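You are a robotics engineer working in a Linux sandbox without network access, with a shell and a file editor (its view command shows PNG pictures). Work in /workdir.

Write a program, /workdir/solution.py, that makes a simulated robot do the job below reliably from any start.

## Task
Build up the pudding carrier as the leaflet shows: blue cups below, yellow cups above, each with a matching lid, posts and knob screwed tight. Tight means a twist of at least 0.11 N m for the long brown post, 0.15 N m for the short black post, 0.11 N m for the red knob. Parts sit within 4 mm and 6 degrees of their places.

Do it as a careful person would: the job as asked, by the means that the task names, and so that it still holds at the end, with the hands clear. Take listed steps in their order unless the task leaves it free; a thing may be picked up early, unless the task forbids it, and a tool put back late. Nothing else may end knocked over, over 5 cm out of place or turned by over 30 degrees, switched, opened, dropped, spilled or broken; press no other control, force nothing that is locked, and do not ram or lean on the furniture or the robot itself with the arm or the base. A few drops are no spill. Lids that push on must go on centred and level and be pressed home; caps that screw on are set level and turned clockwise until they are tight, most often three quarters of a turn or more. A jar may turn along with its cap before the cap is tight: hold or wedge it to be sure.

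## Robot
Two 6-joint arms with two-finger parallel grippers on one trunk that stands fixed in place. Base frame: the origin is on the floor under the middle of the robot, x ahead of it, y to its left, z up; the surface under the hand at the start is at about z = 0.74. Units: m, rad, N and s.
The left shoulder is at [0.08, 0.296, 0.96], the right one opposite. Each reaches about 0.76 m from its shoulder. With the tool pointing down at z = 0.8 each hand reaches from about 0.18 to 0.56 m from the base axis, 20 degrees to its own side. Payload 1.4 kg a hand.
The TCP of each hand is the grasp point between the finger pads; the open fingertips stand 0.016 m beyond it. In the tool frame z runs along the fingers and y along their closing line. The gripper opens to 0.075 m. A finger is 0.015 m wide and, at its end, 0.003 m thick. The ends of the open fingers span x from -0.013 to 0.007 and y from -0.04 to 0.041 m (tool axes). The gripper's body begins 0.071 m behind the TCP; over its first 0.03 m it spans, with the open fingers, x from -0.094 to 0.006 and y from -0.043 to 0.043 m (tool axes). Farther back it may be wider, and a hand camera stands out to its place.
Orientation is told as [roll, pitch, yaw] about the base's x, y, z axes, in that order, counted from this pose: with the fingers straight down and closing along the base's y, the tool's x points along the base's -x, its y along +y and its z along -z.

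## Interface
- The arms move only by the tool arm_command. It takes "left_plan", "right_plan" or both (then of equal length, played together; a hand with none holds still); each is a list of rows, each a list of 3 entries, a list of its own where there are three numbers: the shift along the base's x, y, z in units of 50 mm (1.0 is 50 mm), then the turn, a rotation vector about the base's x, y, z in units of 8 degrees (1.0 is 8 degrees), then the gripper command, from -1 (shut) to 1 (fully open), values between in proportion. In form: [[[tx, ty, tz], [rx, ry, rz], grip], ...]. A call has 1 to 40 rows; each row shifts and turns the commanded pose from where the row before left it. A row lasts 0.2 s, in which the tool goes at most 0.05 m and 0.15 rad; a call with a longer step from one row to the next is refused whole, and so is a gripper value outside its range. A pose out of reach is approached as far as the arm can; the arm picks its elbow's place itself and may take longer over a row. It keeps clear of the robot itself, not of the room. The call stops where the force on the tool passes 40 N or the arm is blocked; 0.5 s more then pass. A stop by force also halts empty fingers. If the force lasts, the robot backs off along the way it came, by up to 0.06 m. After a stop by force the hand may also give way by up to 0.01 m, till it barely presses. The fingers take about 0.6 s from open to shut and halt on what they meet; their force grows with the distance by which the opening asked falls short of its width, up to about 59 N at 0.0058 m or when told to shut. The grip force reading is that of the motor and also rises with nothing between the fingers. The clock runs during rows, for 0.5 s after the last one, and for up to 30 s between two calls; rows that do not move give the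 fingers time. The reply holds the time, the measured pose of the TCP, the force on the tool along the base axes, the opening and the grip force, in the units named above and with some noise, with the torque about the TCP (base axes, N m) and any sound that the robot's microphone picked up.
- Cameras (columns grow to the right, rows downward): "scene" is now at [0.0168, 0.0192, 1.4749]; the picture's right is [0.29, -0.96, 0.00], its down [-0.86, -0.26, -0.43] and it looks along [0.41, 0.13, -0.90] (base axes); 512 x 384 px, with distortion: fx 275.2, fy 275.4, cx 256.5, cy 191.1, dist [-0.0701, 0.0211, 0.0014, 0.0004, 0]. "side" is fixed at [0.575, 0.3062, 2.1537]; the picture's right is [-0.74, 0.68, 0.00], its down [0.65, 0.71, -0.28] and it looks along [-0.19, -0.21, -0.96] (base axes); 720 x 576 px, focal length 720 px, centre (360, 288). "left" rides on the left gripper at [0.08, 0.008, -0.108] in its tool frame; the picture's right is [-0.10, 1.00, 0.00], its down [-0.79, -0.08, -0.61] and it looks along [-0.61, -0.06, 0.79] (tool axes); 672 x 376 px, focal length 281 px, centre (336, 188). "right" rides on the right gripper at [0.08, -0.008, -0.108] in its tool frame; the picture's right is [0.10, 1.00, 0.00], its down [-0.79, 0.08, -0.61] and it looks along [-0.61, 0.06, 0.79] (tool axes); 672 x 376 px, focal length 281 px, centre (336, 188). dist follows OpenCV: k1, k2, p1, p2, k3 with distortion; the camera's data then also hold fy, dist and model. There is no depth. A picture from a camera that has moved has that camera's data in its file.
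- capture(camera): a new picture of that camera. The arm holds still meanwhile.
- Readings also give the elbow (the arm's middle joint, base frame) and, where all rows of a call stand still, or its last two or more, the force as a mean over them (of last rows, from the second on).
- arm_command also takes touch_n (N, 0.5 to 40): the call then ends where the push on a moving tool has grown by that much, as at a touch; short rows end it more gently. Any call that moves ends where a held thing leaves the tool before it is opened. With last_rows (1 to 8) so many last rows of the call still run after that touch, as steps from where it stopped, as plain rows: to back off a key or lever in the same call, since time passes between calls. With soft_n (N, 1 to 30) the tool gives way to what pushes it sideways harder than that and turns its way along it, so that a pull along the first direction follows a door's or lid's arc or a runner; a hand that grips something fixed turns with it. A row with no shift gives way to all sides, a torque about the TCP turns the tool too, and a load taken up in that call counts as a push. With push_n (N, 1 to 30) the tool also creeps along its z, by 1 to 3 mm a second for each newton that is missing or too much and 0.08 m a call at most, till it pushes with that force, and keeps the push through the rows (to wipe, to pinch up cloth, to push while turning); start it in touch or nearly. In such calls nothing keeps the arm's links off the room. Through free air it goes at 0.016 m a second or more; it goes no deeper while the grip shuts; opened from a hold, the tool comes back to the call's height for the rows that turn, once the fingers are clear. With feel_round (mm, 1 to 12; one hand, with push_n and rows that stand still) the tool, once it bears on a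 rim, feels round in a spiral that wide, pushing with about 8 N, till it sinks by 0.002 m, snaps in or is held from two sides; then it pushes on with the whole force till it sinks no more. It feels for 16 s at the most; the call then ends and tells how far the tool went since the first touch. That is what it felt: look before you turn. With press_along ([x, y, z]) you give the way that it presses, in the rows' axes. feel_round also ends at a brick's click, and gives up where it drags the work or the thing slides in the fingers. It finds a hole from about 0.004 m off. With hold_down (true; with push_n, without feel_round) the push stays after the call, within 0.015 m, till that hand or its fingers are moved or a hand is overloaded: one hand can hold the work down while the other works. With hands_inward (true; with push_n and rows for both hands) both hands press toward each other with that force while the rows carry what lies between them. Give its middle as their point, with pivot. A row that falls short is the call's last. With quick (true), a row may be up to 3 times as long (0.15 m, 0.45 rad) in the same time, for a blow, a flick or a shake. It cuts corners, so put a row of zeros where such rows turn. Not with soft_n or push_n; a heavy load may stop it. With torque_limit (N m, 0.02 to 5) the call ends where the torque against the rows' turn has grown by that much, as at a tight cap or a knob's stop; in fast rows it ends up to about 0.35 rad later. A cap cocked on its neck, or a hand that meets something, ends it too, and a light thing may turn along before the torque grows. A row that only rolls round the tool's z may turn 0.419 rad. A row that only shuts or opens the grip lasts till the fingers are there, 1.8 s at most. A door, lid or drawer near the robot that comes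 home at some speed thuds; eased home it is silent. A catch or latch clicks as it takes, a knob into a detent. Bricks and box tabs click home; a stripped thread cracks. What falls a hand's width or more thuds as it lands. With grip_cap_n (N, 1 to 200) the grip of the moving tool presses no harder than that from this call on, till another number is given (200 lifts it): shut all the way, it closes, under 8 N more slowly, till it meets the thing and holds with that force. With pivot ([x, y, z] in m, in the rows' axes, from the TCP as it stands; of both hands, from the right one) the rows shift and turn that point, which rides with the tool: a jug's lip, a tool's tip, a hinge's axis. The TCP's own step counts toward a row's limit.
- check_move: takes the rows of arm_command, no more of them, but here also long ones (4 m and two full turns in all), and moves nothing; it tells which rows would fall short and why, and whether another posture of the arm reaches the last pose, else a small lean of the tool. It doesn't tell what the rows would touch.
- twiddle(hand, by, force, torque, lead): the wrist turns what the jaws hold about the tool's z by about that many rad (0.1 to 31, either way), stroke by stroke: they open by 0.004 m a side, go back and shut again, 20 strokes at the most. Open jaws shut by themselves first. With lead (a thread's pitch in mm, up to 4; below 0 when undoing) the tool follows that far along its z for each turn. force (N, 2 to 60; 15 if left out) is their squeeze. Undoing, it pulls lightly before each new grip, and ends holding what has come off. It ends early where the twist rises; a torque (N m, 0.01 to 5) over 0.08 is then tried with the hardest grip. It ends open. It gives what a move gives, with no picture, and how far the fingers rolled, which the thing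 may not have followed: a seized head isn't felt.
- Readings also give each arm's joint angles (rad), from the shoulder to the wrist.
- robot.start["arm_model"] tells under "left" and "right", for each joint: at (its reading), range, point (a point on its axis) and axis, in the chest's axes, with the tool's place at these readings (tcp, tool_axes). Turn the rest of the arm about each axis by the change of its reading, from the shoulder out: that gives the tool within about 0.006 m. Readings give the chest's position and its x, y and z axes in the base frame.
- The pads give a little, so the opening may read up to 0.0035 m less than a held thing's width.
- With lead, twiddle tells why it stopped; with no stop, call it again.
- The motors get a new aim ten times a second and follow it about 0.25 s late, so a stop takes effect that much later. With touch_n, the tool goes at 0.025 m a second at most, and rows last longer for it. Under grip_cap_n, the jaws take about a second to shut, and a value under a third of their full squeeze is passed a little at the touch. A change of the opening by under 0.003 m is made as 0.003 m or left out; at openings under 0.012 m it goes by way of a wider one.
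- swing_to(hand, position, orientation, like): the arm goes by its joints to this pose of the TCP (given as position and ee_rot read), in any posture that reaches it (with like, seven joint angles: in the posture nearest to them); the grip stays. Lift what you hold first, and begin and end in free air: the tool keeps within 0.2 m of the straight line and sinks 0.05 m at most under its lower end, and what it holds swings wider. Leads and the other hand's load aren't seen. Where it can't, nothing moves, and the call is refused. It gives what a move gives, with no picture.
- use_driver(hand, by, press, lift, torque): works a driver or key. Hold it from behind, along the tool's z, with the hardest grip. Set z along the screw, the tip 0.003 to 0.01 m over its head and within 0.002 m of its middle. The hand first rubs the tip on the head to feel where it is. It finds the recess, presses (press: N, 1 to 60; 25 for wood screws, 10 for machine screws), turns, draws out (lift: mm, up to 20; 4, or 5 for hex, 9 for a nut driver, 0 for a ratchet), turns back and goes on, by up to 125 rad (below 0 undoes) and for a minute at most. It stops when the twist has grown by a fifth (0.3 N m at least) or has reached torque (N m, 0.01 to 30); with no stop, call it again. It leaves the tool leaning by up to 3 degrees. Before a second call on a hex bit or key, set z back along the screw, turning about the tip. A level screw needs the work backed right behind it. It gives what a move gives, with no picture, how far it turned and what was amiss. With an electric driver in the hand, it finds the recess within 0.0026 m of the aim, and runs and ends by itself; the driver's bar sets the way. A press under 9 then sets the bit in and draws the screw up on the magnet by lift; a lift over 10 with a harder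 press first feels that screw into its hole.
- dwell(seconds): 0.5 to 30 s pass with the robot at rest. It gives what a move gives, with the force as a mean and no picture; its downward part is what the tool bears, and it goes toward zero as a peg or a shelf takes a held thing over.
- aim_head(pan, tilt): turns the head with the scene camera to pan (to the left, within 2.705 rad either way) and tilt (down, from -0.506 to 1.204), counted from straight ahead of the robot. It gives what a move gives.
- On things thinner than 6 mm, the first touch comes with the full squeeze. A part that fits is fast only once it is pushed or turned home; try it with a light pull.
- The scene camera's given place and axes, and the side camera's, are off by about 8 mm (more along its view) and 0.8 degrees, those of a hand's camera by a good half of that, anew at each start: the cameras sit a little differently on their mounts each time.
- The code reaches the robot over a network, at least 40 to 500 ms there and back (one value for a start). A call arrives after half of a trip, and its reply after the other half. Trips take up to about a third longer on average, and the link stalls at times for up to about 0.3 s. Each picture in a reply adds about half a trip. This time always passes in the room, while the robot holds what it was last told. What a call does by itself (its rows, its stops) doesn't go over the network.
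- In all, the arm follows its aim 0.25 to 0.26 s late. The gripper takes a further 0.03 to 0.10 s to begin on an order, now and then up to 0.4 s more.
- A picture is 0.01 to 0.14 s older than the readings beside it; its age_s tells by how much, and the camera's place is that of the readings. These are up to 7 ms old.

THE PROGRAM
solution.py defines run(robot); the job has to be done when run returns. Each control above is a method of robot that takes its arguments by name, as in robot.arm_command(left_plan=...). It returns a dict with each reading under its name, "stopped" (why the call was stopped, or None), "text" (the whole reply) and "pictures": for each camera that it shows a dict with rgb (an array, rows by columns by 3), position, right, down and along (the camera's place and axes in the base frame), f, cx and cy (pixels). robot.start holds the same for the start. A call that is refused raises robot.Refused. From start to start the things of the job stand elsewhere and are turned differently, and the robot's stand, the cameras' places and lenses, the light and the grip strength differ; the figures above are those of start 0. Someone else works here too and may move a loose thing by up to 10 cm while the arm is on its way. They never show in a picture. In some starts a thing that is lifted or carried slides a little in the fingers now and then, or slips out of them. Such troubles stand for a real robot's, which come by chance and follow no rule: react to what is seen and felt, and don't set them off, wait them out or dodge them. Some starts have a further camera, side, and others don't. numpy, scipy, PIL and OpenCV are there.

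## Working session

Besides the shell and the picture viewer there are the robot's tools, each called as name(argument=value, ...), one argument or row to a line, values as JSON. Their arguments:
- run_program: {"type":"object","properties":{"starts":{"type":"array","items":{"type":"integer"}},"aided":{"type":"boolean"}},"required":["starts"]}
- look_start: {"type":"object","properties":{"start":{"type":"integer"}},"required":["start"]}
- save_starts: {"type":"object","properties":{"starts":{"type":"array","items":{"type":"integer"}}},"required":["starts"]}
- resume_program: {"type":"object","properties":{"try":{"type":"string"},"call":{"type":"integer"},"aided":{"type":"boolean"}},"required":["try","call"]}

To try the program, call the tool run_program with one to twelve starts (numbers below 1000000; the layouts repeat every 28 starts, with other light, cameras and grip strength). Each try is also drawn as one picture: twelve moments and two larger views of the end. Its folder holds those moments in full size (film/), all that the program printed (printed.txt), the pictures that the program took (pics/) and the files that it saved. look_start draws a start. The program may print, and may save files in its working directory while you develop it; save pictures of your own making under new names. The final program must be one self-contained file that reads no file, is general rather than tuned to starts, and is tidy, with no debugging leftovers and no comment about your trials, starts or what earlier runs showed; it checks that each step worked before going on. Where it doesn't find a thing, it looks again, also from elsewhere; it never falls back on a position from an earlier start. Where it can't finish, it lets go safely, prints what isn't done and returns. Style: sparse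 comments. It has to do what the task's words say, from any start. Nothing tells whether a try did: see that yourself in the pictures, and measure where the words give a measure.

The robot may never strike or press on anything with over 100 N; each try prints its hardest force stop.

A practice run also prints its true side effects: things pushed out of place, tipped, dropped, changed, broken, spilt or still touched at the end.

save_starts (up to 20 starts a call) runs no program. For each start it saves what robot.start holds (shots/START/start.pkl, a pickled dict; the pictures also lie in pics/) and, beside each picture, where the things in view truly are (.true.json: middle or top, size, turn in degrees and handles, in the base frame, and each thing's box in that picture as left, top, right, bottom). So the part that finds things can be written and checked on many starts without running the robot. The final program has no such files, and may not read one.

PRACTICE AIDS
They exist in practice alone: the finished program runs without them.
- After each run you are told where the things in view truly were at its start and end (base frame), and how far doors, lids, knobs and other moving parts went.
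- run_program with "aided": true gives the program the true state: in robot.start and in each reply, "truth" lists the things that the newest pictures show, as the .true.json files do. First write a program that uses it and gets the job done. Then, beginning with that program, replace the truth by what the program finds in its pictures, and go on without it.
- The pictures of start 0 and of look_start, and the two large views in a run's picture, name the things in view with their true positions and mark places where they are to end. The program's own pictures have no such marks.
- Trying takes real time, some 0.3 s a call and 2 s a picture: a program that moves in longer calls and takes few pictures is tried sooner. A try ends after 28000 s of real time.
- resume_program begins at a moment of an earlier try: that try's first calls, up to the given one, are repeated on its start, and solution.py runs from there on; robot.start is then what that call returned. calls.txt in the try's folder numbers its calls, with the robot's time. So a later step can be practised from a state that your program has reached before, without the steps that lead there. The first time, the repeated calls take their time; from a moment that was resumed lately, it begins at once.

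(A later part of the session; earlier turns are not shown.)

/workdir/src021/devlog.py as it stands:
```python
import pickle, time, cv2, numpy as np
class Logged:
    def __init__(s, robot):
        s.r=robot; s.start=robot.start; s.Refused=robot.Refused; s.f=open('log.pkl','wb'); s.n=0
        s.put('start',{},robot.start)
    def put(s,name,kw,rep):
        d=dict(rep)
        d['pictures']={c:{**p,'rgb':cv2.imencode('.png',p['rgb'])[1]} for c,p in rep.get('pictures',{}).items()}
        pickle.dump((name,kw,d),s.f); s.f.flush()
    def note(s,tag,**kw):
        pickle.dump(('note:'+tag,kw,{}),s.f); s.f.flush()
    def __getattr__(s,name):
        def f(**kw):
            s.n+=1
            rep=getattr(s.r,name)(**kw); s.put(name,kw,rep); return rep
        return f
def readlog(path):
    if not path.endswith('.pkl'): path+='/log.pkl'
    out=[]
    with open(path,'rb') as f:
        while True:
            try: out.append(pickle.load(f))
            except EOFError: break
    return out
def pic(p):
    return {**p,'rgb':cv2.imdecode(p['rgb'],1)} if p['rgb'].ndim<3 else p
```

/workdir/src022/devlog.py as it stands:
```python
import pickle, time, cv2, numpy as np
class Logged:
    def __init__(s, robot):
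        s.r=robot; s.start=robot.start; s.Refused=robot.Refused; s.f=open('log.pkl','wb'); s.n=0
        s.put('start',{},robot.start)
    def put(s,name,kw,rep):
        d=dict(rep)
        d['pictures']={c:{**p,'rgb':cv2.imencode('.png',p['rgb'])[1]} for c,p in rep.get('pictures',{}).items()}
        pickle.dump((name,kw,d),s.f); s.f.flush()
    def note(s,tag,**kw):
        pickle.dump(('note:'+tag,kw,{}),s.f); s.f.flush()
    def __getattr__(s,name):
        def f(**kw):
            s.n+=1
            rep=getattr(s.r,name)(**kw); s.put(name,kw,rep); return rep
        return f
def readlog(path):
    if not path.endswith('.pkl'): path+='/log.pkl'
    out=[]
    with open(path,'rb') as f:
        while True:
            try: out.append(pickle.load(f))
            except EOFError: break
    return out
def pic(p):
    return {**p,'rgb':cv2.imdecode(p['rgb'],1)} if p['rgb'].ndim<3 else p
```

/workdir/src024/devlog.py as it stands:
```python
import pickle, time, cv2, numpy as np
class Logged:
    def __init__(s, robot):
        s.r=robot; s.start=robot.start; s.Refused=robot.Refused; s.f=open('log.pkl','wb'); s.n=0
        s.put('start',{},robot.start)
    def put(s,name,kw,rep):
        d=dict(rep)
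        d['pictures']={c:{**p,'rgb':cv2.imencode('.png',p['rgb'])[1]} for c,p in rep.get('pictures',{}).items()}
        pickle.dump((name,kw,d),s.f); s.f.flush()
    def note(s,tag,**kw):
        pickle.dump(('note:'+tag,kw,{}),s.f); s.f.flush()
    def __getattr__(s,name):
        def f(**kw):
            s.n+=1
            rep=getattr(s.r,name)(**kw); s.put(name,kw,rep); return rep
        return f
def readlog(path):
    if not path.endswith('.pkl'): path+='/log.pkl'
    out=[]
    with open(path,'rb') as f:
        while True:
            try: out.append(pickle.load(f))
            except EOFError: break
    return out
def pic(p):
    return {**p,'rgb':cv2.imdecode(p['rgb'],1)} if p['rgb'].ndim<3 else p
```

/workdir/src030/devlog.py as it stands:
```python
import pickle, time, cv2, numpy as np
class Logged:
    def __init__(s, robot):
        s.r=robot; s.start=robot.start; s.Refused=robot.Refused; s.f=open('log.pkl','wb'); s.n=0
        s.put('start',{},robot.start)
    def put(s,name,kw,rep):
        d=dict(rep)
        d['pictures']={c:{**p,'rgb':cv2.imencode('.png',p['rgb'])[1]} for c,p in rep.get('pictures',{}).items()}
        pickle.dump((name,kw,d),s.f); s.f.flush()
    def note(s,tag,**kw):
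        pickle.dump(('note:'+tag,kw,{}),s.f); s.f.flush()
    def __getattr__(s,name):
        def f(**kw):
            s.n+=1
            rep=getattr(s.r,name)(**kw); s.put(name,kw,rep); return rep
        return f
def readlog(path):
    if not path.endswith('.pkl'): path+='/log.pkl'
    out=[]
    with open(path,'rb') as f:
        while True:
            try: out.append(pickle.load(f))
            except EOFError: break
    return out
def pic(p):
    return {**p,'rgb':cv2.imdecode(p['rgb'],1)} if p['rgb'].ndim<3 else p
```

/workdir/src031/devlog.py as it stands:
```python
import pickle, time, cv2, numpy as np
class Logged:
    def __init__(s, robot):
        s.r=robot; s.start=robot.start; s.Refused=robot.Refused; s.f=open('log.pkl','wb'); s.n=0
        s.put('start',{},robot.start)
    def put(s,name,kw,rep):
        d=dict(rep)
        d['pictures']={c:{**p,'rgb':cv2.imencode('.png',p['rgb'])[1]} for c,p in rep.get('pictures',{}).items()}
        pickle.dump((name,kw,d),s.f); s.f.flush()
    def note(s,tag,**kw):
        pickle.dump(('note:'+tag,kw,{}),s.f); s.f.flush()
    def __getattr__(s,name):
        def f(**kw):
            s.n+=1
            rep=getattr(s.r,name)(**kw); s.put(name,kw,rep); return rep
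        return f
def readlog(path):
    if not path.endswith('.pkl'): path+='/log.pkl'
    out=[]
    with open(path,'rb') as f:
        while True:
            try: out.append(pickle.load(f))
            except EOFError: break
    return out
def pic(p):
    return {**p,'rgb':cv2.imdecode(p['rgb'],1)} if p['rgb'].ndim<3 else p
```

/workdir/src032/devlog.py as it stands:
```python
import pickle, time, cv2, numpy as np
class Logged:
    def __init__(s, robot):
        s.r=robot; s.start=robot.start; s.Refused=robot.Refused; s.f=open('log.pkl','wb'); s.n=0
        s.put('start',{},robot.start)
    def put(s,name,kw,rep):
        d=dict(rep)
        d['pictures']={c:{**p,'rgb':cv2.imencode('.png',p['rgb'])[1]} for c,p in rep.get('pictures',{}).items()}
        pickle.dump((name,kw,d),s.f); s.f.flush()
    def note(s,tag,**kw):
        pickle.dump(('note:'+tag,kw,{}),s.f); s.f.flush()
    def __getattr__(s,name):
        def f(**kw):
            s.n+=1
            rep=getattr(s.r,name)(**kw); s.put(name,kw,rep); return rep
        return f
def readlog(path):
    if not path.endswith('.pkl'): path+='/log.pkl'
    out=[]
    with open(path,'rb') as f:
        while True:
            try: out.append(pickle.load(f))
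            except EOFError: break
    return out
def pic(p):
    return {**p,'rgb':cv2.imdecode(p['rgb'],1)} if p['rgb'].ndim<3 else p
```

```bash
cd /workdir && grep -n "" runs/032_start332/dev.txt | cut -c1-260 | sed -n 1,106p; cat t_tr.py
```

```text
1:30|76 checkpoint 
2:30|76 stage blue cup [0.633 0.096 0.769]
3:30|76 take blue cup left [0.633 0.096 0.769] cost 6.26 tilt 29.56 tool 40.58 [0.336 0.26  0.78 ]
4:39|116   closed 54.00 left [-1.082  0.807 -0.184]
5:41|118   in hand True 0.60 [   25.3     0.4     9.3  -492.  -1863.2   357.8] [ 1.1  0.9  0.6 19.5 17.1  6.8]
6:43|124   in hand True 0.67 [   24.7     0.5     9.7  -493.3 -1878.9   360.8] [ 1.   0.8  0.5 16.4 13.7  6.8]
7:45|127   in hand True 0.72 [   24.2     0.3    10.1  -503.3 -1895.6   349.7] [ 0.9  0.7  0.5 11.  10.3  6.8]
8:46|129   down [-2.6  2.   1.1]
9:50|134 take long post left [0.392 0.177 0.766] cost 2.06 tilt 89.83 tool 29.85 [0.477 0.04  0.767]
10:59|156   closed 23.90 left [-1.405 -0.185 -0.958]
11:61|157   in hand True 0.71 [  -52.5    -0.5    39.9 -2706.3    -6.2 -1568.5] [  0.8   0.6   1.1   7.5  10.2 136.7]
12:64|169   own True [  -52.6    -0.2    40.2 -2710.1    -5.3 -1568. ] [  0.7   0.4   1.    5.9   7.4 136.7]
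13:65|169   in hand False 0.76 [  -52.2    -0.2    39.8 -2711.1    -6.1 -1566.4] [  0.6   0.4   0.8   5.9   7.1 136.7]
14:67|172   own True [  -52.3    -0.2    39.8 -2712.4    -6.2 -1566.9] [  0.6   0.4   0.7   5.4   6.  136.7]
15:68|172   in hand False 0.74 [  -52.2    -0.2    39.7 -2712.7    -6.7 -1566.5] [  0.5   0.4   0.7   5.4   5.9 136.7]
16:74|181   over [ 0.  -0.7  4.5] [  0.5   0.5   0.7   3.9   6.1 136.7] turn [ 0.4 -0.1 44.9]
17:75|183   slid [-0.4 -0.1  3.8] turn [ 0.3 -0.3 44.8]
18:76|183   own True [  -52.3    -0.1    40.  -2713.1    -2.5 -1567.2] [  0.7   0.5   1.    6.6   8.7 136.7]
19:77|183   in hand False 0.78 [  -52.1    -0.     39.8 -2713.4    -2.1 -1566.5] [  0.6   0.5   0.8   6.6   8.2 136.7]
20:77|183   on stud 3.82 [0.1 0.1 3.8] 0.00 [  0.6   0.5   0.7   5.2   8.3 136.7]
21:81|189   set long post True 0.79 [0.5 2.7 0.1 0. ] [0.3 0.5 2.7]
22:81|189 checkpoint 
23:81|189 screw long post left 150.00 15.00
24:95|227   stroke 0.07 150.3  150 None Tz 0.01 F 17 [54, -90, -49, -90] z 16.2 base [ 1.3 -1.4] -0.4
25:104|251   stroke 0.07 150.0  300 None Tz 0.05 F 16 [-95, -90, -49, -90] z 15.8 base [ 1.5 -1.7] -0.5
26:113|274   stroke 0.07 149.9  450 None Tz 0.03 F 17 [115, -90, -49, -90] z 15.4 base [ 1.2 -1.3] -0.5
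27:122|298   stroke 0.07 149.9  600 None Tz 0.01 F 16 [-35, -90, -49, -90] z 15.0 base [ 1.6 -1. ] -0.4
28:133|326   stroke 0.07 150.0  750 None Tz 0.01 F 17 [176, -90, -49, -90] z 14.6 base [ 2. -1.] -0.4
29:142|350   stroke 0.07 150.0  900 None Tz 0.05 F 17 [26, -90, -49, -90] z 14.3 base [ 2.2 -0.5] -0.3
30:153|376   stroke 0.07 149.7 1050 None Tz 0.03 F 17 [-123, -90, -49, -90] z 13.7 base [ 1.9 -0.3] -0.4
31:162|400   stroke 0.07 149.9 1200 None Tz 0.05 F 17 [87, -90, -49, -90] z 13.4 base [ 2.  -0.5] -0.4
32:170|422   stroke 0.07 150.1 1350 None Tz 0.07 F 17 [-63, -90, -49, -90] z 12.9 base [ 1.8 -0.4] -0.4
33:179|443   stroke 0.07  76.5 1426 trip Tz -0.06 F 18 [-139, -90, -49, -90] z 12.5 base [1.  0.3] -0.4
34:187|455   stroke 0.07   5.4 1432 trip Tz -0.11 F 17 [-147, -90, -49, -90] z 12.2 base [1.3 0.3] -0.3
35:196|470   stroke 0.25   9.0 1441 trip Tz 0.00 F 61 [-156, -90, -49, -90] z 12.2 base [0.8 0.2] -0.4
36:207|484   stroke 0.25   0.2 1441 trip Tz -0.02 F 60 [-155, -90, -49, -90] z 12.0 base [ 0.3 -0.2] -0.5
37:216|496   stroke 0.25   0.5 1441 trip Tz -0.01 F 60 [-156, -90, -49, -90] z 11.8 base [ 0.2 -1. ] -0.6
38:217|499 checkpoint 
39:217|499 stage short post [0.359 0.075 0.765]
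40:217|499 take short post left [0.359 0.075 0.765] cost 7.55 tilt 91.79 tool 48.21 [0.378 0.189 0.768]
41:225|535   closed 20.70 left [ 0.269  0.942 -0.817]
42:227|537   in hand True 0.85 [  35.2    0.2  -26.5    0.7 -690.8    5.3] [ 0.4  0.5  1.  22.6 22.6  4. ]
43:229|541   in hand True 0.87 [  35.2    0.2  -26.7    0.4 -688.7    5.7] [ 0.4  0.4  0.9 21.7 21.8  3.9]
44:231|544   in hand True 0.88 [  35.2    0.2  -26.8    0.  -688.3    5.5] [ 0.3  0.4  0.8 21.  21.2  3.9]
45:232|546   down [ 0.535 -0.131 -1.108]
46:236|551 take blue cup left [0.478 0.264 0.775] cost 0.10 tilt 0.15 tool 19.85 [0.504 0.087 0.767]
47:245|569   closed 53.60 left [-0.6    1.066  0.744]
48:247|570   in hand True 0.82 [    8.8     0.4    27.8 -1736.2 -2246.5   307.8] [0.5 0.9 0.7 5.8 8.  8.2]
49:249|576   in hand True 0.83 [    8.8     0.3    27.8 -1736.9 -2246.8   306.1] [0.4 0.8 0.6 4.2 5.8 8.2]
50:251|579   in hand True 0.80 [    8.8     0.2    27.8 -1737.3 -2246.8   305.3] [0.4 0.7 0.6 3.5 4.9 8.2]
51:253|582   over [-0.612 -0.111  1.368]
52:254|584   down [ 0.828  0.242 -0.52 ]
53:258|589   set blue cup True 0.82 [ 1.9 -1.   0.1  0. ] [ 1.891  0.395 -0.983]
54:258|589 checkpoint 
55:258|589 take blue cup right [ 0.317 -0.092  0.775] cost 0.16 tilt 0.22 tool 29.79 [ 0.504 -0.006  0.767]
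56:267|611   closed 54.10 left [1.085 0.686 0.805]
57:269|613   in hand True 0.77 [   11.4    -0.4    24.1  2438.3 -1415.2  -649.2] [0.8 0.9 0.8 7.1 7.8 8.1]
58:271|617   in hand True 0.70 [   11.3     0.1    24.1  2429.1 -1410.1  -661.8] [0.7 0.8 0.7 5.5 6.1 8. ]
59:273|619   in hand True 0.72 [   11.2     0.1    24.1  2426.3 -1408.8  -667.4] [0.6 0.8 0.7 4.7 5.2 8. ]
60:274|622   over [ 0.867 -0.423  1.393]
61:275|623   down [ 0.487  0.015 -0.444]
62:279|628   set blue cup True 0.83 [ 0.7 -0.2  0.3  0. ] [ 0.603  0.406 -0.171]
63:279|628 checkpoint 
64:279|628 take blue cup left [0.329 0.241 0.781] cost 0.38 tilt 89.51 tool 30.83 [0.423 0.042 0.767]
65:289|648   closed 54.10 left [-0.687 -0.299 -1.054]
66:291|650   in hand True 0.75 [   23.9     0.     18.2  -260.1 -2091.2   156.3] [ 1.1  0.6  0.4 13.1 18.2  6.5]
67:293|656   in hand True 0.70 [   23.9     0.2    18.3  -260.8 -2087.2   154.9] [ 1.   0.5  0.3  9.9 14.   6.5]
68:295|659   in hand True 0.68 [   23.8     0.3    18.4  -260.4 -2086.7   155.8] [ 0.9  0.5  0.3  8.7 12.   6.5]
69:295|659   over [-0.149 -0.708 -0.416]
70:296|662   down [ 0.471 -0.615 -0.394]
71:300|667   set blue cup True 0.72 [ 0.1 -0.3  0.5  0. ] [ 0.019 -0.077 -0.317]
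72:300|667 checkpoint 
73:300|667 take blue lid left [ 0.366 -0.204  0.767] cost 0.73 tilt 0.02 tool 29.98 [0.506 0.088 0.803]
74:307|683   closed 15.00 left [ 0.398 -0.054  0.629]
75:309|685   in hand True 0.89 [    9.9     0.3    27.9 -1337.2 -2325.8   345.5] [ 0.6  1.   0.7 11.8 10.6  8. ]
76:311|694   in hand True 0.74 [    9.8     0.2    28.  -1339.6 -2329.    340.2] [0.5 0.9 0.6 9.1 8.2 8. ]
77:313|697   in hand True 0.88 [    9.8     0.2    28.1 -1340.9 -2330.7   337.8] [0.5 0.8 0.6 7.5 6.7 8. ]
78:316|702   over [-0.551  0.144  0.561]
79:317|704   down [-0.342 -0.203  0.077]
80:321|708   set blue lid True 0.87 [ 0.1 -0.2  0.5  0. ] [-0.138  0.034 -0.208]
81:321|708 checkpoint 
82:321|708 take blue lid right [0.321 0.171 0.767] cost 0.57 tilt 0.21 tool 20.01 [ 0.504 -0.005  0.803]
83:330|730   closed 14.80 left [-1.316  0.014 -0.706]
84:332|732   in hand True 0.89 [    8.      0.3    30.4  1746.2 -2264.3  -287.9] [ 0.5  1.   0.9 13.3 10.9  8.2]
85:334|740   in hand True 0.89 [    8.1     0.2    30.4  1746.  -2266.7  -294.4] [ 0.4  0.9  0.9 10.   8.1  8.2]
86:336|742   in hand True 0.88 [    8.2     0.3    30.4  1744.9 -2267.1  -295.2] [0.4 0.9 0.8 8.3 6.9 8.1]
87:337|745   over [ 0.653  0.102 -1.018]
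88:338|746   down [ 0.904 -0.242 -0.59 ]
89:342|751   set blue lid True 0.86 [ 1.3 -0.3  0.7  0. ] [ 0.838  1.017 -0.349]
90:342|751 checkpoint 
91:342|751 take blue lid left [0.439 0.434 0.761] cost 0.55 tilt 31.45 tool 11.68 [0.424 0.041 0.803]
92:350|770   closed 14.80 left [ 0.336  0.578 -0.187]
93:352|772   in hand True 0.87 [    7.2     0.2    27.9   738.7 -2721.2  -129.1] [ 0.9  0.6  0.8 11.9 13.9 30.9]
94:354|778   in hand True 0.86 [    7.8     0.4    28.2   741.1 -2726.6  -121. ] [ 0.8  0.5  0.8  9.1 10.4 30.9]
95:356|781   in hand True 0.84 [    7.9     0.5    28.4   741.8 -2729.1  -119.5] [ 0.8  0.5  0.7  8.   8.9 30.9]
96:356|781   over [ 0.884 -0.395 -0.235]
97:357|784   down [-1.552  0.953  1.654]
98:361|788   set blue lid True 0.82 [1.8 1.2 0.6 0. ] [-1.726  0.506  1.156]
99:361|788 checkpoint 
100:366|799 inspect [('long post', 0, 0, [0.1, -0.4, 0.1, 0.0]), ('blue cup', 0, 3, [1.2, -0.3, 0.0, 0.0]), ('blue cup', 0, 15, [1.3, -0.3, 0.1, 0.0]), ('blue cup', 0, 9, [0.4, -0.2, 0.1, 0.0]), ('blue lid', 0, 0, [0.8, 0.1, 0.1, 0.0]), ('blue lid', 0, 0, [0.5
101:366|799 checkpoint 
102:366|799 take tier right [ 0.516 -0.194  0.764] cost 0.66 tilt 0.19 tool 30.02 [0.478 0.041 0.839]
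103:373|812   closed 24.90 left [-1.157 -1.039 -0.882]
104:375|813   in hand True 0.68 [    9.9     0.2    21.9  1331.4 -2301.5  -353.6] [0.5 0.7 0.7 3.2 3.5 5.4]
105:378|824   own True [   10.      0.2    21.8  1332.8 -2299.8  -354.8] [0.5 0.6 0.6 2.6 2.9 4.8]
106:379|824   in hand True 0.76 [   10.      0.2    21.6  1332.8 -2299.8  -354.8] [0.4 0.6 0.6 2.5 2.9 4.8]
import sys; sys.path.insert(0,'src')
from devlog import *
L=readlog('runs/'+sys.argv[1]); a,b=int(sys.argv[2]),int(sys.argv[3]); n=-1; last=None
for name,kw,d in L:
    if name.startswith('note'): continue
    n+=1
    if a<=n<=b and d.get('truth'):
        T=d['truth']; g=lambda s:[t for t in T if s in t['name']]
        if n==a or last is None: print(T[0])
        s=' '.join('%s %s'%(k,' '.join('%.1f/z%.1f'%(t.get('yaw',t.get('turn',0)),t['centre'][2]*1000) for t in g(k))) for k in sys.argv[4:])
        if s!=last: print(n,s)
        last=s
```

```bash
cd /workdir && python t_tr.py 032_start332 380 535 tier long base | cut -c1-200 | tail -40
```

```text
{'name': 'upper tier', 'centre': [0.48, 0.053, 0.891], 'size': [0.176, 0.176, 0.02], 'yaw': -90.0, 'tilt': 1, 'foot_top_z': [0.88, 0.902]}
380 tier -90.0/z891.0 long -156.0/z819.0 base 
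383 tier -90.0/z881.0 long -156.0/z819.0 base 
385 tier -90.0/z885.0 long -156.0/z819.0 base 
386 tier -90.0/z868.0 long -156.0/z819.0 base 
387 tier -89.0/z849.0 long -156.0/z819.0 base 
414 tier -80.0/z850.0 long -156.0/z819.0 base 
452 tier -79.0/z849.0 long -156.0/z819.0 base 
```

```bash
cd /workdir && cat src/handle.py src/screw.py
```

```text
from look import *


def gap_between(A, B):
    """How far apart two poses of a round thing are, and by what angle their axes differ."""
    return np.linalg.norm(A[:3, 3] - B[:3, 3]), np.arccos(np.clip(A[:3, 2] @ B[:3, 2], -1, 1))


class Handler(Scout):
    """Takes things up and sets them down."""

    def refind(self, thing, camera):
        """Looks at a thing again; it may turn out to lie elsewhere."""
        middle = thing.middle
        self.look(camera)
        if thing in self.world.things:
            return thing
        near = [t for t in self.loose(thing.kind.name) if np.linalg.norm(t.middle - middle) < 0.13]
        if not near:
            self.missed_at = middle
            raise Setback(f"the {thing.kind.name} has gone from its place")
        return min(near, key=lambda t: np.linalg.norm(t.middle - middle))

    def take(self, thing, plan):
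        """Takes a thing up by the leg that plan(thing) gives; returns the thing and the leg."""
        for _ in range(5):
            leg, planned = plan(thing), thing.pose
            say("take", thing.kind.name, leg.hand, thing.middle, "cost", leg.cost, "tilt", tilt_of(thing.pose) / DEGREE, "tool", leg and 180 - tilt_of(thing.pose @ leg.hold) / DEGREE, leg and leg.end[:3, 3])  #dev
            drive = self.drives[leg.hand]
            self.park(other_than(leg.hand))
            self.travel(leg.hand, drive.arm.joints(backed(thing.pose @ leg.hold, STAND_OFF))[0], leg.opening)
            for distance in (0.022, 0):
                seen = self.refind(thing, leg.hand)
                shift, lean = gap_between(seen.pose, planned)
                gap = self.planner.clearance(leg.hand, drive.arm.joints(seen.pose @ leg.hold)[0][None], leg.opening, [seen])[0]
                if seen is not thing or shift > 0.012 or lean > 0.25 or gap < -0.0025:
                    thing = seen
                    if not distance:
                        self.withdraw(drive)
                    break
                drive.go(backed(thing.pose @ leg.hold, distance))
            else:
                self.grasp(drive, thing, leg)
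                return thing, leg
        raise Setback(f"the {thing.kind.name} doesn't stay where it is")

    def grasp(self, drive, thing, leg):
        world, arm = self.world, drive.arm
        drive.home_in(thing.pose @ leg.hold, within=(0.002, 0.002, 0.0015), tries=3)
        width = drive.close(thing.kind.force)
        self.planner.failures.append(arm.tool)
        say("  closed", width * 1000, "left", drive.left * 1000)  #dev
        if not -0.005 < width - leg.width < 0.003:
            drive.open(leg.opening)
            world.loosen(thing, 0.005, 0.15)
            thing.sightings = int(bool(thing.kind.folds))
            self.withdraw(drive)
            self.look(leg.hand)
            raise Setback(f"the grip missed the {thing.kind.name}")
        thing.taken_from, thing.held_width, drive.load = thing.pose, width, thing.kind.weight
        world.hand_over(thing, arm)
        self.centre_in_hand(thing, leg.hold)
        drive.follow(self.planner.lifting(leg.hand, LIFT), speed=GENTLE)
        self.check_hold(drive, thing)
        self.planner.failures.pop()

    def centre_in_hand(self, thing, hold):
        """The shutting fingers shift a thing to their middle and square it to their pads."""
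        band = np.array([0, 0, apply(hold, (0, 0, 0.006))[2]])
        point, axis = apply(thing.T, band), thing.T[:3, 2]
        R = exp_rot(np.cross(axis, unit(axis * (1, 0, 1)))) @ thing.T[:3, :3]
        thing.T = pose(R, point * (1, 0, 1) - R @ band)
        lever = adjoint(pose(None, band))
        self.world.P[thing.slot, thing.slot] += lever @ spread_of(0.0012, [0.04, 0.04, 0.04 * bool(thing.kind.folds)]) @ lever.T

    def check_hold(self, drive, thing):
        """Measures how a thing sits in the hand, and that it still does. The other hand looks too if it stands by."""
        before = thing.T
        self.look(drive.hand)
        if not self.seen(thing) and drive.arm.width < thing.held_width - 0.004:
            raise Setback(f"the {thing.kind.name} has slipped from the fingers")
        if not self.parked(other_than(drive.hand)):
            say("  own", self.seen(thing), between(np.eye(4), thing.T) * 1000, np.sqrt(np.diag(self.world.spread(thing, drive.arm))) * 1000)  #dev
            self.look(other_than(drive.hand), [t for t in self.world.things if not t.loose])
        say("  in hand", self.seen(thing), getattr(thing.fit, "score", 0), between(np.eye(4), thing.T) * 1000, np.sqrt(np.diag(self.world.spread(thing, drive.arm))) * 1000)  #dev
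        if gap_between(before, thing.T)[1] > 20 * DEGREE:
            raise Setback(f"the {thing.kind.name} has swung in the fingers")

    def withdraw(self, drive):
        """Draws an empty hand back or up, or another way if that leaves it more room."""
        tool = drive.arm.tool
        ways = unit(box(*[(0, -1, 1)] * 3) + 0.7 * (UP - tool[:3, 2]))
        paths = [drive.straight(backed(tool, 0.045)), self.planner.lifting(drive.hand, 0.045)]
        paths += [drive.straight(shifted(tool, 0.045 * way)) for way in ways]
        rooms = [-1 if path is None else np.minimum(self.planner.clearance(drive.hand, path, drive.arm.width), 0.003).mean() - 0.0007 * (k > 1)
                 for k, path in enumerate(paths)]
        drive.follow(paths[np.argmax(rooms)], speed=GENTLE, expect=["reach"])

    def let_go(self, drive, thing, parent=None):
        drive.open(opening_for(drive.arm.width))
        self.world.hand_over(thing, parent)
        self.withdraw(drive)
        self.world.loosen(thing, 0.002, [0.05, 0.05, 0.03 * bool(thing.kind.folds)])

    def stand_by(self, drive, thing, q):
        """Posts the other hand where it will see a held thing from the side once the holding arm is at the readings q."""
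        hand = other_than(drive.hand)
        with drive.arm.posed(q):
            point, across = apply(thing.pose, (0, 0, 0.012)), drive.arm.tool[:3, 1]
            own = unit(point - drive.arm.camera.pose[:3, 3])
            posts = self.planner.viewpoints(hand, point, [0.22, 0.26, 0.3, 0.34],
                                            lambda sight: 2 * (sight @ across) ** 2 + 3 * (sight @ own) ** 2)
        self.go_to_any(hand, [q for q in posts[:20] if self.planner.clearance(hand, q[None], MAX_OPENING)[0] > 0.015])

    def hover(self, drive, thing, site, height, watched=False):
        """Brings a held thing over the pose site(); gives a function for the tool's pose with the thing some height over it."""
        for slack in (0, 0.002, 0.004)[:3 if np.hypot(*(site()[:3, 3] - self.world.home)[:2]) > BASE.radius else 2]:
            with self.planner.imagining(None, slack):
                goal = self.planner.leaving(drive.hand, thing, site(), height)
            if goal is not None:
                break
        else:
            raise Setback(f"the {thing.kind.name} can't be set down as it is held")
        turn = inv(site()) @ goal

        def tool(height):
            return shifted(site() @ turn, height * UP) @ inv(thing.T)

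        q = drive.arm.joints(tool(height))[0]
        if watched:
            self.stand_by(drive, thing, q)
        self.travel(drive.hand, q)
        self.check_hold(drive, thing)
        return tool

    def set_down(self, drive, thing, site, rim=0.0, parent=None):
        """Lowers a held thing to the pose site(), past a rim of some height, and lets go."""
        tool = self.hover(drive, thing, site, rim + 0.022)
        for attempt in range(3):
            drive.go(tool(rim + 0.006))
            if attempt == 1:
                self.stand_by(drive, thing, drive.arm.q)
            self.check_hold(drive, thing)
            if rim:
                drive.home_in(tool(rim + 0.004), thing.T[:3, 3], (0.0012, 0.0012, 0.003), 5)
                say("  over", drive.left * 1000)  #dev
            drive.go(tool(-0.002), SLOW, touching=True)
            if (thing.pose - site())[2, 3] > 0.002:
                drive.go(tool(-0.005), SLOW, touching=True)
            say("  down", (thing.pose - site())[:3, 3] * 1000)  #dev
            if (thing.pose - site())[2, 3] < (0.003 if rim and attempt < 2 else 0.008):
                self.let_go(drive, thing, parent)
                return
        raise Setback(f"the {thing.kind.name} doesn't go down into its place")

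    def put_down(self, drive, thing, T):
        """Leaves a held thing at the pose T beside the carrier. One that may tip over from there has to be made out anew."""
        self.set_down(drive, thing, lambda: T)
        if len(thing.kind.flops) and tilt_of(T) > 0.1:
            thing.sightings, hand = 0, self.nearer_hand(thing.middle)
            self.look(drive.hand)
            self.park(other_than(hand))
            self.confirm(hand)
        else:
            self.world.settle(thing, thing.kind.leans)
            self.look(drive.hand)

    def put_aside(self, drive, thing):
        """Gets a held thing out of the hand, on to a free spot or back to where it was."""
        goals = sorted(self.planner.resting_poses(thing, thing.kind.releases), key=tilt_of) + [thing.taken_from]
        for slack, T in itertools.product((0, 0.004), goals):
            with self.planner.imagining(None, slack):
                if self.planner.leaving(drive.hand, thing, T, 0.022) is not None:
                    self.put_down(drive, thing, T)
                    return
        raise Setback(f"there is nowhere to put the {thing.kind.name}")

    def lower(self, hand):
        """Sets down what a hand still holds on whatever is under it."""
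        drive, thing = self.drives[hand], self.planner.held_by(hand)
        if thing:
            path = drive.arm.joints(line(drive.arm.tool, shifted(drive.arm.tool, -0.4 * UP), 200))[0]
            gaps = self.planner.clearance(hand, path, drive.arm.width, loaded=True)
            drive.follow(path[:(gaps < min(gaps[0], 0.002) - 0.002).argmax() + 2], speed=SLOW, touching=True, expect=[""])
            self.let_go(drive, thing)
from handle import *

TURNING, TIGHTENING, SNUG = (0.03, 0.11), (0.008, 0.025), 0.07


class Twist:
    """The torque that a part needs and the one aimed at, the grip for it, and a push that keeps the base from turning.
    Each part gets less than the one under it, which would else turn on and take the tier along."""

    def __init__(self, needed, aimed, grip, push=0.0):
        self.needed, self.aimed, self.grip, self.push = needed, aimed, grip, push


class Fitter(Handler):
    """Slides parts over studs and screws them tight."""

    @property
    def base(self):
        return self.world.of("base")[0]

    def jostled(self, shift, turn, tip=0.005):
        """The base isn't fixed, and the tier tips on its stud: whatever touches the carrier may move them."""
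        self.world.loosen(self.base, [shift, shift, 0], [0, 0, turn])
        for tier in self.world.of("tier"):
            if tier.placed:
                self.world.loosen(tier, [0.0002, 0.0002, 0.0005], [tip, tip, turn])

    def slide_on(self, drive, thing, site, tip, rest, parent):
        """Lowers a held thing over a stud whose tip is that high over the pose site(), to the height rest, and lets go."""
        tool = self.hover(drive, thing, site, tip + 0.018, watched=True)
        for attempt in range(6):
            drive.go(tool(tip + 0.006))
            self.check_hold(drive, thing)
            drive.home_in(tool(tip + 0.004), thing.T[:3, 3], (0.0009, 0.0009, 0.0025), 6)
            say("  over", drive.left * 1000, np.sqrt(np.diag(self.world.spread(thing, parent))) * 1000, "turn", between(site(), thing.pose)[3:] / DEGREE)  #dev
            for height in sorted({max(tip - 0.012, rest - 0.004), rest - 0.004}, reverse=True):
                drive.go(tool(height), SLOW, touching=True)
                say("  slid", (thing.pose - site())[:3, 3] * 1000, "turn", between(site(), thing.pose)[3:] / DEGREE)  #dev
                if (thing.pose - site())[2, 3] > max(height, rest) + 0.005:
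                    break
            self.jostled(0.001, 0.005)
            self.world.loosen(thing, 0.001, [0.02, 0.02, 0.05 * bool(thing.kind.folds)])
            self.check_hold(drive, thing)
            turn = offset(drive.arm.tool, tool(0))[5] * bool(thing.kind.folds)
            say("  on stud", self.height_on_stud(thing, site(), parent) * 1000, (thing.pose - site())[:3, 3] * 1000, turn / DEGREE, np.sqrt(np.diag(self.world.spread(thing, parent))) * 1000)  #dev
            strict = attempt < 3
            if self.height_on_stud(thing, site(), parent) < rest + (0.0022 if strict else 0.0035) and abs(turn) < (2 if strict else 4) * DEGREE:
                self.let_go(drive, thing, parent)
                return
        raise Setback(f"the {thing.kind.name} doesn't go over its stud")

    def height_on_stud(self, thing, site, parent):
        """How high a thing is over its place, given that it is centred on it."""
        d, S = -(inv(thing.pose) @ site)[:3, 3], self.world.spread(thing, parent)
        return d[2] - S[2, :2] @ np.linalg.solve(S[:2, :2] + np.eye(2) * 0.0007 ** 2, d[:2])

    def screw(self, thing, site, twist):
        """Turns a thing down its stud to the pose site(), till it stands the twist without giving."""
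        strokes, torque = Strokes(self, thing), twist.aimed
        for attempt in range(12):
            if strokes.run_down(twist.push / 2) < 0.7 and attempt:
                torque = max(0.92 * torque, twist.needed + 0.03)
            if strokes.tighten(twist, torque):
                if strokes.turned > 12 or (thing.pose - site())[2, 3] < 0.002:
                    self.withdraw(strokes.drive)
                    return
                strokes.undo(twist.grip)
        raise Setback(f"the {thing.kind.name} doesn't come tight")


class Strokes:
    """One hand's strokes round an upright part on the carrier; angles count clockwise."""

    def __init__(self, fitter, thing):
        (low, high, self.width), self.fitter, self.thing = thing.kind.bands[0], fitter, thing
        way = fitter.planner.strokes(thing, (low + high) / 2, self.width)
        if not way:
            raise Setback(f"there is no room to turn the {thing.kind.name}")
        hand, first, self.span = way
        say("screw", thing.kind.name, hand, self.span / DEGREE, 180 - tilt_of(first) / DEGREE)  #dev
        self.first, self.drive, self.opening = shifted(first, -thing.pose[:3, 3]), fitter.drives[hand], self.width + 0.014
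        self.turned = 0.0
        fitter.park(other_than(hand))
        fitter.travel(hand, self.drive.arm.joints(backed(self.tools(0), SHORT_STAND_OFF))[0], self.opening)
        fitter.look(hand)
        self.drive.go(self.tools(0))

    def tools(self, angles):
        return shifted(swung(self.first, (0, 0, 0), -np.asarray(angles)), self.thing.pose[:3, 3])

    @property
    def angle(self):
        return self.span / 2 - log_rot(self.drive.arm.tool[:3, :3] @ self.tools(self.span / 2)[:3, :3].T)[2]

    def swing(self, end, speed, **options):
        return self.drive.follow(self.drive.arm.joints(self.tools(np.linspace(self.angle, end, 30)))[0], speed=speed, **options)

    def look(self):
        self.fitter.look(self.drive.hand, [t for t in self.fitter.world.things if t.in_carrier])

    def make(self, start, angle, speed, force, limit, push=0.0):
        """One stroke; gives how far it went and whether the torque passed the limit."""
        fitter, drive = self.fitter, self.drive
        if abs(self.angle - start) > 0.04:
            self.swing(start, BRISK)
        self.look()
        drive.home_in(self.tools(start), within=(0.0015, 0.0015, 0.002), tries=3)
        if abs(drive.close(force) - self.width) > 0.005:
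            raise Setback(f"the grip missed the {self.thing.kind.name}")
        if push:
            drive.press(push)
        stopped = self.swing(start + angle, speed, torque_limit=limit, touching=True, expect=[""])
        reached = self.angle - start
        reply = drive.reply  #dev
        self.turned += reached
        drive.open(self.opening)
        fitter.jostled(0.001, 0.012)
        fitter.world.loosen(self.thing, [0.0002, 0.0002, 0.0004], [0.003, 0.003, 0])
        self.look()
        fitter.robot.stroke(fitter, self, limit, reached, stopped, reply)  #dev
        return reached, bool(stopped) and "torque" in stopped

    def run_down(self, push):
        """Strokes with a grip so light that it slips before the base turns, till two in a row meet resistance; gives their sum."""
        before, snug = self.turned, False
        for _ in range(20):
            reached, resisted = self.make(0, self.span, TURNING, 0.5 / self.width, SNUG, push)
            if snug and resisted and reached < 0.5:
                break
            snug = resisted
        return self.turned - before

    def tighten(self, twist, torque):
        """Slow strokes with a firm grip, till two in a row reach the torque almost at once; tells whether all reached it."""
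        gains = []
        for aside in (0, -0.3, 0.3, 0, -0.3):
            reached, resisted = self.make(max(self.span / 2 - 0.2 + aside, 0), 0.4, TIGHTENING, twist.grip, torque, twist.push)
            gains.append(reached)
            if not resisted or len(gains) > 2 and max(gains[-2:]) < 3.5 * DEGREE:
                break
        return resisted

    def undo(self, force):
        """Turns a part that binds high on its thread back off it."""
        for _ in range(int(self.turned / self.span) + 2):
            self.make(self.span, -self.span, TURNING, force, 0.5)
```

```bash
cd /workdir && cat > t_q.py <<'E'
import sys; sys.path.insert(0,'src')
from devlog import *
import numpy as np
L=readlog('runs/'+sys.argv[1]); a,b=int(sys.argv[2]),int(sys.argv[3]); n=-1
for name,kw,d in L:
    if name.startswith('note'): continue
    n+=1
    if a<=n<=b:
        k={x:(np.round(np.sum([r[0] for r in v],0)*50,1).tolist(),np.round(np.sum([r[1] for r in v],0)*8,1).tolist(),v[-1][2],len(v)) if x.endswith('plan') else v for x,v in kw.items()}
        h=sys.argv[4]
        print(n,name,k)
        print('     ',d.get(h+'_position'),d.get(h+'_ee_rot'),d.get(h+'_force'),d.get(h+'_torque'),d.get(h+'_grip_width'),d.get('stopped'))
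        for t in d.get('truth') or []:
            if any(s in t['name'] for s in sys.argv[5:]): print('         ',t['name'],t['centre'],t.get('yaw'),t.get('tilt'))
E
python t_q.py 032_start332 409 417 left tier "yellow" | cut -c1-220 | grep -v lid | head -80; ls runs/032_start332/o | head -300 | tr '\n' ' ' | cut -c1-1500
```

```text
409 arm_command {'left_plan': ([2.3, -1.2, 16.6], [-0.8, -1.7, -0.2], -1.0, 1)}
      [0.5108, 0.0153, 0.8699] [-0.033, -0.607, -0.503] [0.1, -0.3, -4.3] [-0.02, -0.03, 0.03] 0.054 None
          upper tier [0.479, 0.051, 0.849] -89.0 0
          yellow pudding cup [0.59, 0.318, 0.775] 93.0 0
          yellow pudding cup [0.507, 0.004, 0.871] -156.0 0
          yellow pudding cup [0.594, 0.204, 0.775] -25.0 0
410 arm_command {'left_plan': ([1.7, -1.6, 2.9], [-0.8, -0.4, 0.7], -1.0, 1)}
      [0.5134, 0.0145, 0.8731] [-0.035, -0.622, -0.496] [2.5, -1.8, -2.0] [0.02, 0.04, -0.02] 0.054 None
          upper tier [0.479, 0.051, 0.849] -89.0 0
          yellow pudding cup [0.59, 0.318, 0.775] 93.0 0
          yellow pudding cup [0.509, 0.004, 0.875] -156.0 1
          yellow pudding cup [0.594, 0.204, 0.775] -25.0 0
411 arm_command {'left_plan': ([-2.4, 1.2, -1.4], [0.2, 0.7, 0.2], -1.0, 1)}
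      [0.5124, 0.0153, 0.8724] [-0.038, -0.616, -0.489] [0.7, -1.2, -2.1] [0.03, -0.04, 0.0] 0.054 None
          upper tier [0.479, 0.051, 0.849] -89.0 0
          yellow pudding cup [0.59, 0.318, 0.775] 93.0 0
          yellow pudding cup [0.508, 0.004, 0.874] -155.0 1
          yellow pudding cup [0.594, 0.204, 0.775] -25.0 0
412 arm_command {'left_plan': ([-2.9, -0.0, -29.6], [0.8, 1.5, -0.3], -1.0, 3)}
      [0.5114, 0.0137, 0.8611] [-0.04, -0.609, -0.485] [-1.2, 0.1, 1.4] [0.05, 0.08, -0.01] 0.054 None
          upper tier [0.479, 0.051, 0.849] -89.0 0
          yellow pudding cup [0.59, 0.318, 0.775] 93.0 0
          yellow pudding cup [0.508, 0.004, 0.863] -155.0 1
          yellow pudding cup [0.594, 0.204, 0.775] -25.0 0
413 arm_command {'left_plan': ([-2.6, 2.4, 1.9], [0.5, 0.9, 0.2], -1.0, 2)}
      [0.5114, 0.014, 0.8611] [-0.038, -0.609, -0.485] [0.5, 0.1, 0.2] [0.04, 0.0, -0.08] 0.054 None
          upper tier [0.479, 0.051, 0.849] -89.0 0
          yellow pudding cup [0.59, 0.318, 0.775] 93.0 0
          yellow pudding cup [0.508, 0.004, 0.863] -155.0 1
          yellow pudding cup [0.594, 0.204, 0.775] -25.0 0
414 arm_command {'left_plan': ([0.0, 0.0, 0.0], [0.0, 0.0, 0.0], 0.9199999999999999, 1)}
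      [0.511, 0.014, 0.861] [-0.042, -0.607, -0.485] [-0.6, 1.3, 0.0] [0.0, 0.0, 0.01] 0.0718 None
          upper tier [0.479, 0.05, 0.85] -80.0 4
          yellow pudding cup [0.59, 0.318, 0.775] 93.0 0
          yellow pudding cup [0.515, 0.009, 0.86] -148.0 4
          yellow pudding cup [0.594, 0.204, 0.775] -25.0 0
415 arm_command {'left_plan': ([-27.7, 14.7, 38.4], [0.0, 0.1, 0.2], 0.9199999999999999, 5)}
      [0.4875, 0.0279, 0.8959] [-0.042, -0.611, -0.487] [4.1, -2.4, -1.1] [-0.02, 0.0, -0.05] 0.0718 None
          upper tier [0.479, 0.05, 0.85] -80.0 4
          yellow pudding cup [0.59, 0.318, 0.775] 93.0 0
          yellow pudding cup [0.515, 0.009, 0.86] -148.0 4
          yellow pudding cup [0.594, 0.204, 0.775] -25.0 0
416 capture {'camera': 'left'}
      None None None None None None
          upper tier [0.479, 0.05, 0.85] -80.0 4
          yellow pudding cup [0.59, 0.318, 0.775] 93.0 0
          yellow pudding cup [0.515, 0.009, 0.86] -148.0 4
          yellow pudding cup [0.594, 0.204, 0.775] -25.0 0
417 arm_command {'left_plan': ([85.4, 309.2, -77.5], [1.5, 7.5, -15.5], 0.9199999999999999, 12)}
      [0.5693, 0.3376, 0.8269] [-0.096, -0.483, -0.717] [-3.3, -1.0, 1.3] [0.04, 0.01, 0.03] 0.0718 None
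          upper tier [0.479, 0.05, 0.85] -80.0 4
          yellow pudding cup [0.59, 0.318, 0.775] 93.0 0
          yellow pudding cup [0.515, 0.009, 0.86] -148.0 4
          yellow pudding cup [0.594, 0.204, 0.775] -25.0 0
0004.jpg 0006.jpg 0008.jpg 0010.jpg 0012.jpg 0014.jpg 0016.jpg 0018.jpg 0021.jpg 0023.jpg 0025.jpg 0027.jpg 0029.jpg 0033.jpg 0035.jpg 0041.jpg 0043.jpg 0045.jpg 0050.jpg 0053.jpg 0055.jpg 0061.jpg 0064.jpg 0065.jpg 0067.jpg 0068.jpg 0076.jpg 0077.jpg 0081.jpg 0085.jpg 0087.jpg 0095.jpg 0097.jpg 0104.jpg 0106.jpg 0113.jpg 0115.jpg 0122.jpg 0124.jpg 0133.jpg 0135.jpg 0142.jpg 0144.jpg 0153.jpg 0155.jpg 0162.jpg 0164.jpg 0170.jpg 0172.jpg 0179.jpg 0181.jpg 0187.jpg 0189.jpg 0196.jpg 0198.jpg 0207.jpg 0209.jpg 0216.jpg 0219.jpg 0221.jpg 0227.jpg 0229.jpg 0231.jpg 0236.jpg 0239.jpg 0241.jpg 0247.jpg 0249.jpg 0251.jpg 0258.jpg 0262.jpg 0264.jpg 0269.jpg 0271.jpg 0273.jpg 0279.jpg 0283.jpg 0285.jpg 0291.jpg 0293.jpg 0295.jpg 0300.jpg 0303.jpg 0305.jpg 0309.jpg 0311.jpg 0313.jpg 0321.jpg 0325.jpg 0327.jpg 0332.jpg 0334.jpg 0336.jpg 0342.jpg 0346.jpg 0348.jpg 0352.jpg 0354.jpg 0356.jpg 0361.jpg 0363.jpg 0366.jpg 0369.jpg 0371.jpg 0375.jpg 0378.jpg 0379.jpg 0381.jpg 0382.jpg 0388.jpg 0389.jpg 0393.jpg 0397.jpg 0399.jpg 0403.jpg 0405.jpg 0407.jpg 0416.jpg 0419.jpg 0421.jpg 0428.jpg 0430.jpg 0432.jpg 0438.jpg 0440.jpg 0442.jpg 0446.jpg 0448.jpg 0450.jpg 0456.jpg 0459.jpg 0461.jpg 0465.jpg 0467.jpg 0469.jpg 0474.jpg 0477.jpg 0479.jpg 0486.jpg 0488.jpg 0490.jpg 0495.jpg 0499.jpg 0501.jpg 0505.jpg 0507.jpg 0509.jpg 0516.jpg 0519.jpg 0522.jpg 0525.jpg 0528.jpg 0531.jpg 0534.jpg 0536.jpg 0543.jpg 0546.jpg 0547.jpg 0549.jpg 0550.jpg 0554.jpg 0555.jpg 0559.jpg 0563.jpg 0565.jpg 0570.jpg 0572.j
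```

```bash
cd /workdir && cat > t_tier.py <<'E'
import sys,glob; sys.path.insert(0,'src')
from devlog import *
import numpy as np
for r in sorted(glob.glob('runs/03[0-2]_*')):
    try: L=readlog(r)
    except Exception as e: print(r,e); continue
    n=-1; last=None; out=[]
    for name,kw,d in L:
        if name.startswith('note'): continue
        n+=1
        T=d.get('truth') or []
        t=[t for t in T if 'tier' in t['name']]
        if t and abs(t[0]['centre'][2]-0.8495)<0.002:
            y=(t[0]['yaw']-30+30)%60-30
            if last is None or abs(y-last)>=1.5:
                out.append('%d:%.0f'%(n,y)); last=y
    print(r[5:],' '.join(out))
E
timeout 550 python t_tier.py
```

```text
030_start125 471:1 574:3
030_start126 355:0 620:2 628:0
030_start130 396:3
030_start14 399:1 462:3
030_start283 444:0
030_start291 389:0 431:-2
030_start292 385:1 388:5 422:0
030_start295 339:1 383:3
030_start38 477:0 529:2
030_start41 392:2
030_start42 390:0 484:2
030_start70 340:1
031_start281 540:0 845:2 856:0
031_start282 438:0 522:-2
031_start284 491:1
031_start285 427:0 461:2 477:0
031_start288 421:0 470:2
031_start289 365:1 417:3
031_start299 374:0
031_start301 392:0 395:-5 434:0
031_start302 396:0 434:-2
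031_start305 388:0
031_start306 373:0
031_start307 361:0 422:2
032_start308 364:0 408:2
032_start309 445:0 739:-2
032_start312 392:1 690:-1
032_start314 419:0
032_start315 394:1
032_start318 388:0
032_start321 
032_start324 393:0
032_start325 370:1
032_start328 350:1
032_start331 404:0 473:2
032_start332 387:1 414:10
```

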